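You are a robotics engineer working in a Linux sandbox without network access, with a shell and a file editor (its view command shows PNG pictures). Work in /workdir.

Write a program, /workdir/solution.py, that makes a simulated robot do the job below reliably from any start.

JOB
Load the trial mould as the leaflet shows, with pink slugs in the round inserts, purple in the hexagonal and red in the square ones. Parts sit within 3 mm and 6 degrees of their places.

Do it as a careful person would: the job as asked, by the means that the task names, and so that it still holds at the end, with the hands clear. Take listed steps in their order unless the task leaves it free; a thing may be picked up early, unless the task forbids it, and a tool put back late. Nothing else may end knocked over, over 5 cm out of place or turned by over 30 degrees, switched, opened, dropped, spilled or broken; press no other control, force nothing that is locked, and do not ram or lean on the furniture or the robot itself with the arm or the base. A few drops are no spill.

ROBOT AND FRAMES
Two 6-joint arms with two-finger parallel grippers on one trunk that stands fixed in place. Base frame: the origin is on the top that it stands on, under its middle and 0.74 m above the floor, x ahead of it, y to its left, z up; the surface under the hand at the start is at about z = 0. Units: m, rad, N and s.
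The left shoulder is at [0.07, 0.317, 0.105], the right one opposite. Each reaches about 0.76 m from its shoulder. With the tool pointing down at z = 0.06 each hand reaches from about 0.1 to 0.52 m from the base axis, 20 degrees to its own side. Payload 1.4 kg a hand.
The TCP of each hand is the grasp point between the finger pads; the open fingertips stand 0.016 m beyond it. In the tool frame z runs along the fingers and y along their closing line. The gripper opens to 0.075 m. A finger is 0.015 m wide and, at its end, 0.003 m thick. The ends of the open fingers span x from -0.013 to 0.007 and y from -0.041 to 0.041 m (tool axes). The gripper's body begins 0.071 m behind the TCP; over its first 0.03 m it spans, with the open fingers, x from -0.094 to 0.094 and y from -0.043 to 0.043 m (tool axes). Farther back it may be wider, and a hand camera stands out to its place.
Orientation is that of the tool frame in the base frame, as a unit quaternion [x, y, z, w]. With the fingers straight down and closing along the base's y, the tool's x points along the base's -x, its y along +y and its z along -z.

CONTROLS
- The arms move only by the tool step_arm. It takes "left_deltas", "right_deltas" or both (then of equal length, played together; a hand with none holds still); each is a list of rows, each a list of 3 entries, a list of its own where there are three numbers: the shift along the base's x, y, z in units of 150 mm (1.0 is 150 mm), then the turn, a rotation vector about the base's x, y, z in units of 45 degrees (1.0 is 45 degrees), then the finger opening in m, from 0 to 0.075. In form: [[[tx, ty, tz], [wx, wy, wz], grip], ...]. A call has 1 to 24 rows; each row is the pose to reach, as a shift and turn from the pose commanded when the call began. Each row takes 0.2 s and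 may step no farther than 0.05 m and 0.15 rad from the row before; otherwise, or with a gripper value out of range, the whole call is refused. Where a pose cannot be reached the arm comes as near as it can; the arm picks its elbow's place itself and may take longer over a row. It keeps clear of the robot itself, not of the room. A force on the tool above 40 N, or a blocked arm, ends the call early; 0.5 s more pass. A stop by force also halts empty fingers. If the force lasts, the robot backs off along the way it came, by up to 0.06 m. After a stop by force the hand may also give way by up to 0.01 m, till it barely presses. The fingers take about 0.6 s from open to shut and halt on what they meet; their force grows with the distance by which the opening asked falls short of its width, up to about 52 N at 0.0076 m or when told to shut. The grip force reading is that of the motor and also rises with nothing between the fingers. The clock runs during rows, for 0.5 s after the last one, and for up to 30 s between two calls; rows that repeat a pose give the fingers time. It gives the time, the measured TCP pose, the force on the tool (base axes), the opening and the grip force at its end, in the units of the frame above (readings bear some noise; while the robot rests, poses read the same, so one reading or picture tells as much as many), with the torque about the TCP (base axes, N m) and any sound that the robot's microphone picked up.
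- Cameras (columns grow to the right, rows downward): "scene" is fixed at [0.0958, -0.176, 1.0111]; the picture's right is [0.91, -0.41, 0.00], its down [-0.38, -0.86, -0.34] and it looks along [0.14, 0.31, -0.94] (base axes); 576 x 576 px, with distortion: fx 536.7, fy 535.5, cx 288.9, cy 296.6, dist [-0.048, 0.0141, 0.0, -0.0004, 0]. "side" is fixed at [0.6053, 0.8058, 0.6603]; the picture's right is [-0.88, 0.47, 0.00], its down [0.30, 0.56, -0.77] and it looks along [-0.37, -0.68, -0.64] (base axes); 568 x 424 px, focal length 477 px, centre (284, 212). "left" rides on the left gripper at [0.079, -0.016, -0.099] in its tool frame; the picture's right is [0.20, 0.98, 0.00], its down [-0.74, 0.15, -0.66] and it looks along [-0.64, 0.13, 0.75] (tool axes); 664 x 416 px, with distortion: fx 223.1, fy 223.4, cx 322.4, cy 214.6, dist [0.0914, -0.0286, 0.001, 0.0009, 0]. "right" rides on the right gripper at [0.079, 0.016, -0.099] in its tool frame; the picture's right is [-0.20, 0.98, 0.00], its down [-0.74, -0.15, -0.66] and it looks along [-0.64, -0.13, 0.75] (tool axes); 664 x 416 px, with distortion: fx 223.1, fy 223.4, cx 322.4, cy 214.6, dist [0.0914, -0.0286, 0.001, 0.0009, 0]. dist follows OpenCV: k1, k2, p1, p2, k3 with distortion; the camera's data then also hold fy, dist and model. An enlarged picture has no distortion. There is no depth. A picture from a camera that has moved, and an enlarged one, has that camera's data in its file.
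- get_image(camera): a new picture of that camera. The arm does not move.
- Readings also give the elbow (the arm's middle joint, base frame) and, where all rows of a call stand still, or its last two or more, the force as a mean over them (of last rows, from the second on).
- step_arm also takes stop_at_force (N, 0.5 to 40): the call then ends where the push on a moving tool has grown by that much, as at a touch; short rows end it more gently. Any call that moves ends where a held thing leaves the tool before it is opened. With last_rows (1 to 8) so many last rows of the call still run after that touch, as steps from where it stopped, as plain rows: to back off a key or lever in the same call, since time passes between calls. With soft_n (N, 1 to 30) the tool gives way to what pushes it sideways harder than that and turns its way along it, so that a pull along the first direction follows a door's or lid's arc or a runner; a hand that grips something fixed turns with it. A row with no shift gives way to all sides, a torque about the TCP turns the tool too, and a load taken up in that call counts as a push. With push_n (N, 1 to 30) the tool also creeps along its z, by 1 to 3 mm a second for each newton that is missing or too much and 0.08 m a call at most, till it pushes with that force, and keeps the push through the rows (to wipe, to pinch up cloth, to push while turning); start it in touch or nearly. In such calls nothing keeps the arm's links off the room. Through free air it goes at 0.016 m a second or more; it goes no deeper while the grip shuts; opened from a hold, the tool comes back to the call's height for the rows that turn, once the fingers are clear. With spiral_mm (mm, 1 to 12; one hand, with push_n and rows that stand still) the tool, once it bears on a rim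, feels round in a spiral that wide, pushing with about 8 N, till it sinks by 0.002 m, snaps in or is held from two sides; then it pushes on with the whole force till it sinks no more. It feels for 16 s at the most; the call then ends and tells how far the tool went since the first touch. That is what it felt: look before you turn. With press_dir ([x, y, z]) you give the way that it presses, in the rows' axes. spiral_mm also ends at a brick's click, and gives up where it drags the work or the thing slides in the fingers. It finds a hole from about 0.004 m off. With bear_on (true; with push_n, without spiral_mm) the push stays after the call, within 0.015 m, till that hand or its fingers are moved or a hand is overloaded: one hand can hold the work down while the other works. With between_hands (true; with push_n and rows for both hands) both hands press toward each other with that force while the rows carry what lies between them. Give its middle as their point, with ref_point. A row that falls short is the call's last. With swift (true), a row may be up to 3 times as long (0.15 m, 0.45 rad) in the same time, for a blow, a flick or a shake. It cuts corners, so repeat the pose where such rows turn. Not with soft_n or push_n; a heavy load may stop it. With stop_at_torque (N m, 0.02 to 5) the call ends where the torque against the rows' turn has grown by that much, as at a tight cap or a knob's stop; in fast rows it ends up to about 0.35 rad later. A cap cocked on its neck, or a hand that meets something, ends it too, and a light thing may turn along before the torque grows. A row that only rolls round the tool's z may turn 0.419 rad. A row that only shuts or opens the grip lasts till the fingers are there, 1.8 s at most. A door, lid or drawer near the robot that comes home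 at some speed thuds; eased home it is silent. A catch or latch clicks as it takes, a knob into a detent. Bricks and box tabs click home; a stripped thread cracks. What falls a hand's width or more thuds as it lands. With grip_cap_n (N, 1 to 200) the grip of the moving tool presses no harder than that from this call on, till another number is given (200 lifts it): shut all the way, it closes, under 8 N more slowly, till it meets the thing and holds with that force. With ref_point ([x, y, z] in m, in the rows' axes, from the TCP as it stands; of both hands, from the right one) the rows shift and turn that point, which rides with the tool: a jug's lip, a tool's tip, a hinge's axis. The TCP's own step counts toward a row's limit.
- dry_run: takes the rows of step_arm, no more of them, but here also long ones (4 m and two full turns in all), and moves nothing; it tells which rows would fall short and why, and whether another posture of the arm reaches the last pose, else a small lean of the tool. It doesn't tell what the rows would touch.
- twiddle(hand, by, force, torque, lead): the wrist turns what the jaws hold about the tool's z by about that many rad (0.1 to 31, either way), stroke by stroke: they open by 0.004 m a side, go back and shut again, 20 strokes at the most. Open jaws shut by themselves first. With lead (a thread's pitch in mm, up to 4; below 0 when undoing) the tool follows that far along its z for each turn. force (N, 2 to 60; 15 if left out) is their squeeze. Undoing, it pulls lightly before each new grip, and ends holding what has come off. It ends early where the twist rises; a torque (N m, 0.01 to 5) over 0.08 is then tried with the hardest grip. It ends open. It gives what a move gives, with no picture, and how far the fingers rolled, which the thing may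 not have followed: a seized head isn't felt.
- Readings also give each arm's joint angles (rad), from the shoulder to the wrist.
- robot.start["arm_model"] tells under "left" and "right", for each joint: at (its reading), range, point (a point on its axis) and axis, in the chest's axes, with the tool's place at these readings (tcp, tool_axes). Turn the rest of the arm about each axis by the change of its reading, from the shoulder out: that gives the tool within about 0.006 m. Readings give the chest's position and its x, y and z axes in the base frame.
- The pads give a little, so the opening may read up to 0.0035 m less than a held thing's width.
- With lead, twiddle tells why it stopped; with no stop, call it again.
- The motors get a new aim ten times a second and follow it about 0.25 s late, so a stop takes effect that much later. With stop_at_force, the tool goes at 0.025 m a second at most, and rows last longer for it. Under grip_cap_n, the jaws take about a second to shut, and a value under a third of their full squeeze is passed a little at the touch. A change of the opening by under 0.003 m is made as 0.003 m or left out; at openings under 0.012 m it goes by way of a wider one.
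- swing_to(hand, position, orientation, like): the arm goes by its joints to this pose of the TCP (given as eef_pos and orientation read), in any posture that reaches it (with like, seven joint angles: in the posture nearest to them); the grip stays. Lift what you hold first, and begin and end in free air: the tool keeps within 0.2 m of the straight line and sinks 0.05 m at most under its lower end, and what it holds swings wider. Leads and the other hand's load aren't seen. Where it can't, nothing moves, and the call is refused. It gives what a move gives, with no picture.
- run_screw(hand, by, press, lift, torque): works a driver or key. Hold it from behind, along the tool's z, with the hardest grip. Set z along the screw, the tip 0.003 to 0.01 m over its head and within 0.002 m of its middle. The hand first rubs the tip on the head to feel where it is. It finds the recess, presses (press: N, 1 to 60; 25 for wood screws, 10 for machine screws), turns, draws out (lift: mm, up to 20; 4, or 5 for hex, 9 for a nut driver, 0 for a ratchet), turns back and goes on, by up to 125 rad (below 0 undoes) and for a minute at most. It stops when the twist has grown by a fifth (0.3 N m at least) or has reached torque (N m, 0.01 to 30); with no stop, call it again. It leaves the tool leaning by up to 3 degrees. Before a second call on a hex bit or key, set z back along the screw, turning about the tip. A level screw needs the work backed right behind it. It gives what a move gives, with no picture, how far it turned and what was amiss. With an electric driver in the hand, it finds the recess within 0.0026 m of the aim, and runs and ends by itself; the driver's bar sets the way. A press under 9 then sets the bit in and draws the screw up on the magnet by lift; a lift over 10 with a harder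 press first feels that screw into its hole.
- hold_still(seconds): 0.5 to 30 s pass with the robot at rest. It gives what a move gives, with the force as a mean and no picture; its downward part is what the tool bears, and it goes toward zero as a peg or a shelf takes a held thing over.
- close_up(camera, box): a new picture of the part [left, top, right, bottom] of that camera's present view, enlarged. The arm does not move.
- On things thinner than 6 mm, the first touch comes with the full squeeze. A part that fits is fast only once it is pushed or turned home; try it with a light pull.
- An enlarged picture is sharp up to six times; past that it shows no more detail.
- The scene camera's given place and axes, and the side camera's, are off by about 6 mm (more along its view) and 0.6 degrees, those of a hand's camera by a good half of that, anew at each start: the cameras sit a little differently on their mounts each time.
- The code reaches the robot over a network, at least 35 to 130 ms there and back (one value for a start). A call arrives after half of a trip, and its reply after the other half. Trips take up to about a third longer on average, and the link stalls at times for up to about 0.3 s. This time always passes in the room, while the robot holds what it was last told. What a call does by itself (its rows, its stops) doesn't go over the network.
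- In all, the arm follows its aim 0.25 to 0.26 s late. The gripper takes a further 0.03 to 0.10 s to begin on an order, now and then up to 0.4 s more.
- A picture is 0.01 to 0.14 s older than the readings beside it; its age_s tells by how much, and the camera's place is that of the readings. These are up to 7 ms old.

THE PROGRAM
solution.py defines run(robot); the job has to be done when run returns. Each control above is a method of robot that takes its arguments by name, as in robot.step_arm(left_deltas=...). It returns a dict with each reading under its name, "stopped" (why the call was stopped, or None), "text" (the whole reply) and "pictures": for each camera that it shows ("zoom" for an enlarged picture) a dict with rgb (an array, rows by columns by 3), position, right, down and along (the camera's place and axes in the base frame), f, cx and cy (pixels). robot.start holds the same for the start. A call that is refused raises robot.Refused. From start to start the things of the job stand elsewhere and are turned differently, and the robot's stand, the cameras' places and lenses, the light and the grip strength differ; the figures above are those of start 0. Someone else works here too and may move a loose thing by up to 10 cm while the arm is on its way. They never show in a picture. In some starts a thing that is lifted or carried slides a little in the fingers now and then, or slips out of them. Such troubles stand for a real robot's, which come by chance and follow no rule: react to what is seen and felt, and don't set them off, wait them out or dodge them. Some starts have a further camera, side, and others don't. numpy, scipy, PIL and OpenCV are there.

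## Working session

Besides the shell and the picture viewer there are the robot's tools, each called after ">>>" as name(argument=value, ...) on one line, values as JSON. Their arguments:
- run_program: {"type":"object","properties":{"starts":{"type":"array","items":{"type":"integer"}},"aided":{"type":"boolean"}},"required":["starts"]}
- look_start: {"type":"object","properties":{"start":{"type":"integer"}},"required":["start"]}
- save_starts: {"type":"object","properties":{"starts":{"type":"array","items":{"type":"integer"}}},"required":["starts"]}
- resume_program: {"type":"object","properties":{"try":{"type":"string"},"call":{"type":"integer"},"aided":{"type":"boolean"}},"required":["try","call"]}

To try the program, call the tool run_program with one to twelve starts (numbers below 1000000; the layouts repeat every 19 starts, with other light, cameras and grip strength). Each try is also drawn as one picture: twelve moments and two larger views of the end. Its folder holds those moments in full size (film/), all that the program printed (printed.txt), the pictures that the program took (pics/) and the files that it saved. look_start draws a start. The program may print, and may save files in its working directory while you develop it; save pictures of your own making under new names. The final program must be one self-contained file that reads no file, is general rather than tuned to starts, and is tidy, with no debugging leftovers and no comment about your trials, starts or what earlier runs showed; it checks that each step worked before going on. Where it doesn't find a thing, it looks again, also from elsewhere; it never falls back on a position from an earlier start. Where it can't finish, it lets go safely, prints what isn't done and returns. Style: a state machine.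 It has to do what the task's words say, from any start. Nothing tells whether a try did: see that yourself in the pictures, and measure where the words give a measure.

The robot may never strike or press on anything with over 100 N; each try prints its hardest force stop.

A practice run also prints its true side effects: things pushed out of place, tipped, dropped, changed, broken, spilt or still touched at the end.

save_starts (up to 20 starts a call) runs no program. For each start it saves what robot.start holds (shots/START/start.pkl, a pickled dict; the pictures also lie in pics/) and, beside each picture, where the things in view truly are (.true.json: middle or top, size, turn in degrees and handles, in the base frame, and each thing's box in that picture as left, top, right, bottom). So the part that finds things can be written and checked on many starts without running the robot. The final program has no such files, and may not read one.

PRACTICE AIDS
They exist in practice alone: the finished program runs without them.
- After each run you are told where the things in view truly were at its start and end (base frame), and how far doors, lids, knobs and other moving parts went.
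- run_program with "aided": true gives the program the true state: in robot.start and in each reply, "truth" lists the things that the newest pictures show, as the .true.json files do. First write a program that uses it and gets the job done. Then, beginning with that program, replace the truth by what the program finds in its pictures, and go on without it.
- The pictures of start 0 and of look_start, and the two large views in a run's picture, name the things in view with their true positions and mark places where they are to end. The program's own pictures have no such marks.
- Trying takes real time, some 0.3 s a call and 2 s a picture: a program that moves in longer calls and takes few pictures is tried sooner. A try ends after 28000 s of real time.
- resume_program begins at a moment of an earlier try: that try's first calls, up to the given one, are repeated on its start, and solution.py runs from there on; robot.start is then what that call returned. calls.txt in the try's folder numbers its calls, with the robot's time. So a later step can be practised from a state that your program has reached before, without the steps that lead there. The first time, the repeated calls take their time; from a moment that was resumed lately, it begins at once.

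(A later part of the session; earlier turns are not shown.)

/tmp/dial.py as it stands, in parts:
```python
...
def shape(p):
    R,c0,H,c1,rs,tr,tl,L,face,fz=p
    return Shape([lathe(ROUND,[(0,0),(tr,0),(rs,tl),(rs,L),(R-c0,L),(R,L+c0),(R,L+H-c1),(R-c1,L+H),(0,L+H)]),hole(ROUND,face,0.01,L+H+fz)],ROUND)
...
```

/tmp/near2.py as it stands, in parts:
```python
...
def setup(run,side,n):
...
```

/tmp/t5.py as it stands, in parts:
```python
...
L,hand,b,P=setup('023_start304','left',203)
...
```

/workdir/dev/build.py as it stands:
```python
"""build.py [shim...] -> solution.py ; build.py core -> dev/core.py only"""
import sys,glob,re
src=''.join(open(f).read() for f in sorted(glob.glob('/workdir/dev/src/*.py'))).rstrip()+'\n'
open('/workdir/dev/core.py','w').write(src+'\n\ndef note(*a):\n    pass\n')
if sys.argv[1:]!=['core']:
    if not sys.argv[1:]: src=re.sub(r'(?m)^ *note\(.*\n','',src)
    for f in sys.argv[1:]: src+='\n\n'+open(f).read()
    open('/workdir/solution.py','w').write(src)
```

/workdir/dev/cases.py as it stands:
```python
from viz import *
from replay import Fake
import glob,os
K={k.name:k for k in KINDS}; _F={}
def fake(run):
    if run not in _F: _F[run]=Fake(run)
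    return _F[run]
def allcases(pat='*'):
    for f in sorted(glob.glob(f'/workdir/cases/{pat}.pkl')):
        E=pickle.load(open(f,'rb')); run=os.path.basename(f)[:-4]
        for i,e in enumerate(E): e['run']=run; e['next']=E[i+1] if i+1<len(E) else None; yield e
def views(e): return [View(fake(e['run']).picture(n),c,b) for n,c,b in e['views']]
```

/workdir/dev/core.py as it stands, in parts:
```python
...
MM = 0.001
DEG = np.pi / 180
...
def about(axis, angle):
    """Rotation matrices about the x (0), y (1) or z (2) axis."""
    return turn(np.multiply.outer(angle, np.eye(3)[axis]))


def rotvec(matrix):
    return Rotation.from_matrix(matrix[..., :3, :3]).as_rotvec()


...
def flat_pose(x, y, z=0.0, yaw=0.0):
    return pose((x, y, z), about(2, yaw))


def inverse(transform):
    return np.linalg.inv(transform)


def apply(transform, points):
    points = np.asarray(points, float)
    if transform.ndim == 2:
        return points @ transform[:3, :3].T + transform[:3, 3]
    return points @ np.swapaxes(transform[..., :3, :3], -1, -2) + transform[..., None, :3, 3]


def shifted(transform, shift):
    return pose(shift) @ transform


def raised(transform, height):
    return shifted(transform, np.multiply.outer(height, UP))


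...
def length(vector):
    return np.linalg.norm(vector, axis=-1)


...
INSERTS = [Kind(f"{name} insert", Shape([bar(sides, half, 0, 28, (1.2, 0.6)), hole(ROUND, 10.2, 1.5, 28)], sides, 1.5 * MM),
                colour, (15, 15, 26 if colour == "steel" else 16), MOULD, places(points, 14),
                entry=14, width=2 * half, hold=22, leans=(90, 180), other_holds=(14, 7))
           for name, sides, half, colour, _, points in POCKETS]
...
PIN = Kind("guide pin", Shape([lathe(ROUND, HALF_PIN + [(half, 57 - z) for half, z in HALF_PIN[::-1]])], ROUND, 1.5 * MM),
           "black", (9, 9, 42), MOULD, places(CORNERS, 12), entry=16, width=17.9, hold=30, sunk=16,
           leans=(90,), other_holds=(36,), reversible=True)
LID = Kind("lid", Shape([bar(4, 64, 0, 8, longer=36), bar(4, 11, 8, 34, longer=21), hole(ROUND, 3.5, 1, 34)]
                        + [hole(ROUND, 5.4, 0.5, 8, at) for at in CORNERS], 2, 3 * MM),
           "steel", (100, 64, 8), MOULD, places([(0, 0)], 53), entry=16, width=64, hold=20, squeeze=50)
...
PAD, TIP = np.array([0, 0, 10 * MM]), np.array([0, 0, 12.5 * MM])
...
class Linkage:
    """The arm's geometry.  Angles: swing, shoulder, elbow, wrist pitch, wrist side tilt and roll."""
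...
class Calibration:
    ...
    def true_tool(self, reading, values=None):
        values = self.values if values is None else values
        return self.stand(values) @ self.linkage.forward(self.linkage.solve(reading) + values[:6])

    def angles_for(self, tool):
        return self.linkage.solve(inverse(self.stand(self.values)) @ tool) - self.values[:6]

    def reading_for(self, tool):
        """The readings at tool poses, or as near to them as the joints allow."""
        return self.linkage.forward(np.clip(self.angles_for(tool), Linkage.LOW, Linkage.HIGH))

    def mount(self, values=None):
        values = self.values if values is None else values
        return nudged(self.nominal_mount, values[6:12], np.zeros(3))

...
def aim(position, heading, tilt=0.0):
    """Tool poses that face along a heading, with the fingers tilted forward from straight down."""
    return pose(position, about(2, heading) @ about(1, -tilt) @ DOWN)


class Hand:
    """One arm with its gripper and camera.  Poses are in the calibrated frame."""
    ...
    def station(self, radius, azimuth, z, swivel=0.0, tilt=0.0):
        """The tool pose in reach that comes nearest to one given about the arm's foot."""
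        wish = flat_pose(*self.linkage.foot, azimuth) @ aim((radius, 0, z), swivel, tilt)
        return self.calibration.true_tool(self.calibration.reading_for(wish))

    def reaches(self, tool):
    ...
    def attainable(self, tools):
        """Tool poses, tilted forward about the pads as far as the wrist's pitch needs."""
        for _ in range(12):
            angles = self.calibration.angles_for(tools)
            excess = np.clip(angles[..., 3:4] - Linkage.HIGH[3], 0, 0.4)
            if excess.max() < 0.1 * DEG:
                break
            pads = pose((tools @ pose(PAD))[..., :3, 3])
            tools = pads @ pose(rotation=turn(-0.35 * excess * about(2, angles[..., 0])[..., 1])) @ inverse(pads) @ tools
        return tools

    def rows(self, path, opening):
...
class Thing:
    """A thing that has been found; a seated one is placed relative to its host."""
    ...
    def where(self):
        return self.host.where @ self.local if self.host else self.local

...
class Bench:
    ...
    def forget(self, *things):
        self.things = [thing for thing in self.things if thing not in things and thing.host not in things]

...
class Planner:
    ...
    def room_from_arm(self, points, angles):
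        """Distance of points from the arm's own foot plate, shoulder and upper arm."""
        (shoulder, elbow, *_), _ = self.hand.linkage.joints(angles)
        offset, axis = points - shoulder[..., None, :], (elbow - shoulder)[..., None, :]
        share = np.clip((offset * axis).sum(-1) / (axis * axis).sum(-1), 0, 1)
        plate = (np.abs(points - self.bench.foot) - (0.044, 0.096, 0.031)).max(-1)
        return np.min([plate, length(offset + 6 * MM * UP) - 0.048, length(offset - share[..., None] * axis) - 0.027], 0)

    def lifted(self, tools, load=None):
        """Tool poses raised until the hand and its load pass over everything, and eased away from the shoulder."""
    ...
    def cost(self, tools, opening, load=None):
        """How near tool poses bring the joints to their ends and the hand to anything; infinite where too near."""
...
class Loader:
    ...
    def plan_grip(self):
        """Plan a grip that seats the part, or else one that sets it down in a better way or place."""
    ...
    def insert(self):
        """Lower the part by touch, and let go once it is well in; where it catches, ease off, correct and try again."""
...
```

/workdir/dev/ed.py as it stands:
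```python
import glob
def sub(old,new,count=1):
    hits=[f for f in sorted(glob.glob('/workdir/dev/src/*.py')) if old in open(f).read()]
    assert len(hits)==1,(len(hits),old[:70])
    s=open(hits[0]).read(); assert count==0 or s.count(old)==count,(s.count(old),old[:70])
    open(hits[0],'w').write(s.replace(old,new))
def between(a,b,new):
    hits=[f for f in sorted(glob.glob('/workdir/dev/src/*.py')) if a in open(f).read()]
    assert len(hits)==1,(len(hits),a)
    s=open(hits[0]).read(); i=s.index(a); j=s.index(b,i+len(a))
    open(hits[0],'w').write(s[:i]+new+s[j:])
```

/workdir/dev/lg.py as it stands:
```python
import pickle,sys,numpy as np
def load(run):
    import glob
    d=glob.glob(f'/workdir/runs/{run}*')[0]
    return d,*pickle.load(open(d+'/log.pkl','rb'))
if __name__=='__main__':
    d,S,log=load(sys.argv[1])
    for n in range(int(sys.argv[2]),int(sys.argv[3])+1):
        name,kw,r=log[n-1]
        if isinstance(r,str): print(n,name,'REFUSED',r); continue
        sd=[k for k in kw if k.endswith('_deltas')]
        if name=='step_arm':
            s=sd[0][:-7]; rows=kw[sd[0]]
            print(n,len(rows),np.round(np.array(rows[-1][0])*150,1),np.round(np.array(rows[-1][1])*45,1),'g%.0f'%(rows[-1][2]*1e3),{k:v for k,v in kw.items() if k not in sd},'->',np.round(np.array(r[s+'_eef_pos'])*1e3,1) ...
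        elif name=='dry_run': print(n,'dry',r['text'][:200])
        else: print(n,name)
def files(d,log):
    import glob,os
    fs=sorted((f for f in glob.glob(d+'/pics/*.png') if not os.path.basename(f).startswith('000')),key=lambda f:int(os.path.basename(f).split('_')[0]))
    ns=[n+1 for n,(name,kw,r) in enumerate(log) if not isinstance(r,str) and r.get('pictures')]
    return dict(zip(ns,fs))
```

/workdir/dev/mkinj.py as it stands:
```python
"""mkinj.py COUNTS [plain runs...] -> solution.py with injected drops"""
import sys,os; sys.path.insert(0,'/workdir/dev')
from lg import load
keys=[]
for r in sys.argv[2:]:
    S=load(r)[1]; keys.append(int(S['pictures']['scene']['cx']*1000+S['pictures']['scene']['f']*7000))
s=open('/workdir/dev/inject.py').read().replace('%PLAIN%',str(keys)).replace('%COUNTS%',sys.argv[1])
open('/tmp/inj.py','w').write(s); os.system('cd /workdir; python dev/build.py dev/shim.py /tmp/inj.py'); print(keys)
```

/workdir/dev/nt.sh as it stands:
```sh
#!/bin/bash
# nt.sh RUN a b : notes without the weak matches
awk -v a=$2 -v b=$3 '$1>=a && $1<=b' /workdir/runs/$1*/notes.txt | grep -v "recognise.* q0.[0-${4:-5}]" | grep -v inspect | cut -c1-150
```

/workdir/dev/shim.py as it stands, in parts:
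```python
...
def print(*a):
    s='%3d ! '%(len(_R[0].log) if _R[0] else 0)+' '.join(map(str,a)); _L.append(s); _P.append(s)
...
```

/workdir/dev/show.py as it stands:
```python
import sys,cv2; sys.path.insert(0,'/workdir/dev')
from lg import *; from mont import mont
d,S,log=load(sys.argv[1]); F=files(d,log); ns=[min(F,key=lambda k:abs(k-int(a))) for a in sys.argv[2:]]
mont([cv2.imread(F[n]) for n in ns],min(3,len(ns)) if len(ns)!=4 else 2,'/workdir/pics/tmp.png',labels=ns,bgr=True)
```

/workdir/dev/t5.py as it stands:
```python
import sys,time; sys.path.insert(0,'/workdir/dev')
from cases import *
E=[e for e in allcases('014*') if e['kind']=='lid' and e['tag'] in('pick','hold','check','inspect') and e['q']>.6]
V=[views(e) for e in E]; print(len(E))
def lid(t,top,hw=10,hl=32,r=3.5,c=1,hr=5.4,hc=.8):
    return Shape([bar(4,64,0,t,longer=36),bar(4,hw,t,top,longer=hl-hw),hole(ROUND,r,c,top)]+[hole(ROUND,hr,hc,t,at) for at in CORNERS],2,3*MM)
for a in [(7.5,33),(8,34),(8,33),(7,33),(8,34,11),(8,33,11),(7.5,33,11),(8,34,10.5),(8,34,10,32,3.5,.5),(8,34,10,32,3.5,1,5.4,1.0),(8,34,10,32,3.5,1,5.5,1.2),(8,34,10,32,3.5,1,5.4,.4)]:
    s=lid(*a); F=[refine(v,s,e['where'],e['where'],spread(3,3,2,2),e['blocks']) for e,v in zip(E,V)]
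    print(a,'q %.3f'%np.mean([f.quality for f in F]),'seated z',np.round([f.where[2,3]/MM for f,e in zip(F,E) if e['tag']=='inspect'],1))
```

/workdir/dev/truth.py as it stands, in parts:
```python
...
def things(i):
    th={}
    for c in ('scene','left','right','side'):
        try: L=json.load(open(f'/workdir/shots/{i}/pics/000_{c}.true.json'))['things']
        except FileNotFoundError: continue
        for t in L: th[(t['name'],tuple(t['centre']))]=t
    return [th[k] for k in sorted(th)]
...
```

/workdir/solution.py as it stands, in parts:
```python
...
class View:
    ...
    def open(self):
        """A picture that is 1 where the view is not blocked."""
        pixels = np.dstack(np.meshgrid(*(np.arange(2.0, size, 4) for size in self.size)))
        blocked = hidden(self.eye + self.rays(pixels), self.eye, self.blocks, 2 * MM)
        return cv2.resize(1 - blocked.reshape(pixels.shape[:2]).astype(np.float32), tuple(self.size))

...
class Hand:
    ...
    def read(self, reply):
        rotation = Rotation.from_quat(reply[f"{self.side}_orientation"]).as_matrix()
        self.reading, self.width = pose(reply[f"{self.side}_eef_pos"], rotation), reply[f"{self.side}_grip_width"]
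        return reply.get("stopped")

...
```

```bash
cd /workdir && cat > /tmp/e5.py <<'E'
import sys; sys.path.insert(0,'/workdir/dev')
from ed import *
between('''    def lifted(self, tools, load=None):''','''    def cost(self''','''    def lifted(self, tools, load=None):
        """Tool poses raised until the hand and its load pass over everything, neither too near the shoulder nor too far."""
        body, top = self.body(Hand.WIDE, load)[0], self.bench.top()
        for _ in range(12):
            tools = self.hand.attainable(tools)
            points, angles = apply(tools, body), self.hand.calibration.angles_for(tools)
            climb = np.maximum(top - points[..., 2].min(-1), 0)
            cramped = (self.room_from_arm(points, angles).min(-1) < 8 * MM) & (climb < MM)
            outward = np.where(angles[..., 2] < Linkage.LOW[2] + 0.1, -10 * MM, 10 * MM * cramped)
            if climb.max() < MM and not outward.any():
                break
            tools = shifted(raised(tools, climb), outward[..., None] * about(2, angles[..., 0])[..., 0])
        return tools

''')
E
python /tmp/e5.py && python dev/build.py core && python /tmp/t5.py | cut -c1-230
```

```text
11.507988691329956 [[0.01 0.01]
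 [0.03 0.09]
 [0.04 0.12]
 [0.07 0.17]]
[[ 0.    0.   -1.07]
 [ 0.    0.   -0.84]
 [ 0.    0.   -0.18]
 [ 0.    0.   -0.  ]
 [ 0.37  7.78  0.  ]
 [25.1  20.18  0.  ]
 [40.   32.44  0.38]]
---
[ 0.18  0.05 70.87  3.26] low -0 [0.07 0.17] [0.02 0.11] [ 0.68  1.13  0.51  1.15 -0.61 -1.01] [ 1.33 -0.26  2.33  1.05  0.05  1.07] [ 1.33 -0.29  2.1   1.31  0.05  1.07]
```

```bash
cd /workdir && cat > /tmp/e6.py <<'E'
import sys; sys.path.insert(0,'/workdir/dev')
from ed import *
sub('''        wish = flat_pose(*self.linkage.foot, azimuth) @ aim((radius, 0, z), swivel, tilt)
        return self.calibration.true_tool(self.calibration.reading_for(wish))
''','''        return self.calibration.nearest(flat_pose(*self.linkage.foot, azimuth) @ aim((radius, 0, z), swivel, tilt))
''')
sub('''    def mount(self, values=None):''','''    def nearest(self, tool):
        return self.true_tool(self.reading_for(tool))

    def mount(self, values=None):''')
sub('''@ inverse(pads) @ tools
        return tools
''','''@ inverse(pads) @ tools
        return self.calibration.nearest(tools)
''')
E
python /tmp/e6.py && python dev/build.py core && python /tmp/t5.py | cut -c1-230; dev/nt.sh 025_start319 26 110 3 | grep -i 'pin\|rack' | head -20;  dev/nt.sh 025_start321 26 110 3 | grep -i 'pin\|rack' | head
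```

```text
13.412025451660156 [[0.01 0.01]
 [0.03 0.09]
 [0.04 0.12]
 [0.04 0.13]]
[[ 0.    0.   -0.92]
 [ 0.    0.   -0.71]
 [ 0.    0.   -0.16]
 [ 0.    0.   -0.  ]
 [ 0.89  8.08  0.  ]
 [65.63 18.12  2.53]
 [90.11 19.68  3.29]]
---
 30  recognise pink slug q0.85 s0.77 c1.00 at(191 228 4.4|0.3)
 47  recognise pink slug q0.87 s0.81 c1.00 at(142 119 4.8|0.2)
 85  recognise rack q0.84 s0.65 c0.74 at(457 605 0.6|0.4)
 87  recognise guide pin q0.86 s0.58 c0.76 at(481 702 12.5|0.1)
 88  recognise guide pin q0.87 s0.46 c0.82 at(469 656 12.6|0.2)
 92  recognise rack q0.85 s0.66 c0.93 at(455 606 0.8|0.5)
 93  recognise guide pin q0.89 s0.57 c0.85 at(445 563 12.7|0.1)
 30  recognise pink slug q0.78 s0.85 c1.00 at(198 -473 3.8|0.4)
 31  recognise pink slug q0.86 s0.92 c1.00 at(197 -593 3.2|0.3)
 83  recognise rack q0.78 s0.55 c0.81 at(503 -134 -0.1|0.8)
 97  recognise rack q0.83 s0.85 c0.85 at(502 -134 0.2|0.6)
 99  recognise guide pin q0.84 s0.54 c0.96 at(503 -177 10.7|0.2)
100  recognise guide pin q0.82 s0.54 c0.94 at(503 -129 11.0|0.2)
```

```bash
cd /workdir && cat > /tmp/t6.py <<'E'
import sys,time; sys.path.insert(0,'/workdir/dev'); sys.path.insert(0,'/tmp')
from near2 import *
L,hand,b,P=setup('023_start304','left',203)
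for kind,z,rs in ((PIN,.012,(.5,.55,.58,.6,.62)),(LID,0,(.42,.46,.5,.54)),(INSERTS[2],0,(.42,.46,.5,.54,.58))):
  for r in rs:
    L.part=Thing(kind,flat_pose(*b.foot,50*DEG)@flat_pose(r,0,z,70*DEG)); b.things.append(L.part); ok=L.plan_grip(); b.forget(L.part)
    if not ok: print(kind.name,r,'-'); continue
    T=L.part.where@L.grip; load=apply(inverse(L.grip),kind.shape.probes); s=''
    for U in (P.lifted(T),P.lifted(T,load)):
        s+='  | d %s turn %.0f'%(((apply(U,PAD)-apply(T,PAD))@about(2,50*DEG)/MM).round(0),length(rotvec(U@inverse(T)))/DEG)
    print(kind.name,r,'lean %.0f'%np.degrees(np.arccos(-T[2,2])),hand.calibration.angles_for(T),s)
E
python /tmp/t6.py
```

```text
guide pin 0.5 lean 25 [ 0.88  0.67  1.24  0.8  -0.04 -0.09]   | d [ 0. -0. 54.] turn 0  | d [-0. -0. 76.] turn 0
guide pin 0.55 lean 35 [ 0.88  0.71  1.23  0.59 -0.06 -0.08]   | d [ 0.  0. 54.] turn 0  | d [ 0.  0. 76.] turn 0
guide pin 0.58 lean 40 [ 0.89  0.77  1.17  0.5  -0.07 -0.08]   | d [ 0. -0. 54.] turn 0  | d [ 0. -0. 76.] turn 0
guide pin 0.6 lean 45 [ 0.89  0.78  1.2   0.38 -0.07 -0.07]   | d [ 0.  0. 54.] turn 0  | d [ 0.  0. 76.] turn 0
guide pin 0.62 lean 45 [ 0.89  0.88  1.02  0.46 -0.07 -0.07]   | d [-0.  0. 54.] turn 0  | d [ 0.  0. 76.] turn 0
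lid 0.42 lean 10 [ 0.86  0.61  1.38  0.98 -0.06 -0.33]   | d [ 0. -0. 75.] turn 0  | d [ 0. -0. 88.] turn 0
lid 0.46 lean 20 [ 0.89  0.61  1.4   0.8  -0.12 -0.34]   | d [ 0.  0. 76.] turn 0  | d [ 0.  0. 88.] turn 0
lid 0.5 lean 25 [ 0.9   0.7   1.28  0.76 -0.16 -0.34]   | d [-0.  0. 76.] turn 0  | d [-0.  0. 88.] turn 0
lid 0.54 lean 30 [ 0.91  0.79  1.14  0.72 -0.19 -0.34]   | d [ 0. -0. 76.] turn 0  | d [ 0. -0. 88.] turn 0
square insert 0.42 lean 15 [ 0.88  0.53  1.51  0.85 -0.09 -0.34]   | d [-0.  0. 73.] turn 0  | d [ 0.  0. 88.] turn 0
square insert 0.46 lean 20 [ 0.89  0.61  1.4   0.81 -0.12 -0.34]   | d [-0.  0. 74.] turn 0  | d [ 0. -0. 88.] turn 0
square insert 0.5 lean 25 [ 0.9   0.7   1.27  0.76 -0.16 -0.34]   | d [-0.  0. 74.] turn 0  | d [-0.  0. 88.] turn 0
square insert 0.54 lean 30 [ 0.91  0.79  1.13  0.73 -0.19 -0.34]   | d [ 0.  0. 74.] turn 0  | d [ 0.  0. 88.] turn 0
square insert 0.58 lean 40 [ 0.93  0.82  1.16  0.5  -0.25 -0.32]   | d [-0.  0. 74.] turn 0  | d [-0.  0. 88.] turn 0
```

```bash
cd /workdir && cat dev/replay.py | head -50; awk '$1>=78 && $1<=112' runs/025_start321/notes.txt | grep -i 'guide pin' | cut -c1-120; echo; awk '$1>=518 && $1<=580' runs/025_start321/notes.txt | grep -i 'guide pin' | cut -c1-120 | head -12; echo; awk '$1>=78 && $1<=112' runs/025_start319/notes.txt | grep -i 'guide pin' | cut -c1-120; python dev/show.py 025_start321 83 97
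```

```text
"""Replay a logged run through a solution module."""
import sys,cv2,importlib.util,pickle,numpy as np
sys.path.insert(0,'/workdir/dev')
from lg import load,files
class End(BaseException): pass
class Fake:
    class Refused(Exception): pass
    def __init__(s,run,upto=None):
        s.d,s.start,s.calls=load(run); s.F=files(s.d,s.calls); s.log=[]; s.upto=upto or len(s.calls)
        for c,p in s.start['pictures'].items(): p['rgb']=cv2.imread(f'{s.d}/pics/000_{c}.png')[...,::-1].copy()
    def picture(s,n):
        p=dict(list(s.calls[n-1][2]['pictures'].values())[0]); p['rgb']=cv2.imread(s.F[n])[...,::-1].copy(); p['n']=n; return p
    def __getattr__(s,name):
        def f(**kw):
            n=len(s.log)+1
            if n>s.upto: raise End
            nm,_,r=s.calls[n-1]
            if nm!=name: print('DIVERGED at',n,nm,name); raise End
            s.log.append(None)
            if isinstance(r,str): raise s.Refused(r)
            if r.get('pictures'): r=dict(r,pictures={list(r['pictures'])[0]:s.picture(n)})
            return r
        return f
def module(path):
    sp=importlib.util.spec_from_file_location('sol',path); m=importlib.util.module_from_spec(sp); sys.modules['sol']=m; sp.loader.exec_module(m); return m
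 99  recognise guide pin q0.84 s0.54 c0.96 at(503 -177 10.7|0.2)
100  recognise guide pin q0.82 s0.54 c0.94 at(503 -129 11.0|0.2)

522  recognise guide pin q0.29 s0.29 c0.01 at(503 -589 18.8|90.0)
523  recognise guide pin q0.19 s0.51 c0.66 at(426 -534 18.5|90.1)
524  recognise guide pin q0.00 s0.00 c0.00 at(447 -569 20.5|90.2)
525  recognise guide pin q0.32 s0.32 c0.33 at(430 -578 18.2|90.0)
526  recognise guide pin q0.23 s0.51 c0.21 at(284 -248 37.6|89.9)
530  recognise guide pin q0.69 s0.63 c0.90 at(497 -86 13.1|0.6)
531  recognise guide pin q0.84 s0.61 c0.95 at(500 -132 10.9|0.2)
532  recognise guide pin q0.31 s0.49 c1.00 at(431 -500 19.0|90.1)
533  recognise guide pin q0.84 s0.40 c0.95 at(499 -181 11.5|0.1)
540  recognise guide pin q0.30 s0.20 c0.52 at(446 -546 16.6|90.0)
541  recognise guide pin q0.12 s0.23 c0.11 at(452 -547 18.6|90.0)
542  recognise guide pin q0.49 s0.08 c0.94 at(472 -518 17.5|90.0)

 87  recognise guide pin q0.86 s0.58 c0.76 at(481 702 12.5|0.1)
 88  recognise guide pin q0.87 s0.46 c0.82 at(469 656 12.6|0.2)
 93  recognise guide pin q0.89 s0.57 c0.85 at(445 563 12.7|0.1)
```

View /workdir/pics/tmp.png

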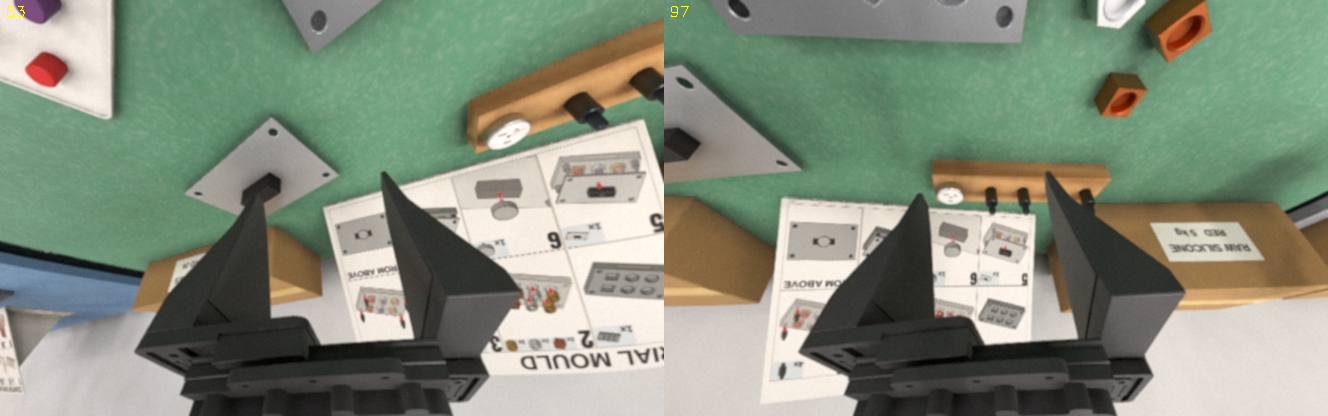

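```bash
cd /workdir && python dev/lg.py 025_start321 26 112 | grep -v close_up | cut -c1-150; python dev/show.py 025_start321 $(python dev/lg.py 025_start321 76 96 | grep get_image | cut -d' ' -f1)
```

```text
26 get_image
27 dry every row is in reach
28 5 [-64.  -21.3  50.4] [-0.3 10.1 -5.5] g75 {} -> [ 209.5 -297.5  157.8] [-1.3, 1.0, -1.2] 0.075 
29 get_image
46 dry every row is in reach
47 7 [-22.2 -74.7   0.1] [ -0.1   0.6 -30. ] g75 {} -> [ 186.1 -371.9  160.3] [2.7, -0.4, 1.5] 0.075 
48 get_image
57 dry every row is in reach
58 11 [-50.4 -55.   -1.8] [  0.1   0.2 -30. ] g75 {} -> [ 136.2 -426.9  158.1] [0.1, -1.6, 2.5] 0.075 
59 get_image
68 dry every row is in reach
69 5 [ 120.3 -103.9   -1. ] [-15.  -10.5   9.5] g75 {} -> [ 254.5 -531.5  155.5] [-2.7, 3.0, -2.5] 0.075 
70 get_image
81 dry every row is in reach
82 8 [ 95.2 144.9   2.3] [-0.3 -0.5 32.9] g75 {} -> [ 349.2 -387.1  158.8] [-0.9, 0.8, -1.2] 0.075 
83 get_image
95 dry every row is in reach
96 8 [ -1.4 177.3  -0.7] [-0.2  0.1 34.3] g75 {} -> [ 348.  -208.3  158. ] [-1.3, -1.3, -0.7] 0.075 
97 get_image
111 dry every row is in reach
112 8 [-96.4 140.2   0.5] [-0.  -0.  32.8] g75 {} -> [251.8 -68.7 159.5] [0.2, -0.3, 0.3] 0.075 
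```

View /workdir/pics/tmp.png

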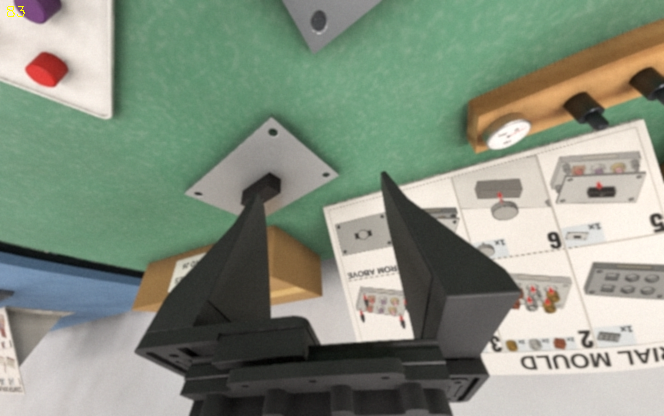

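```bash
cd /workdir && python dev/mkinj.py "(1,1,1,1,1)" && python -c "import ast;ast.parse(open('solution.py').read())"
```

```text
[]
```

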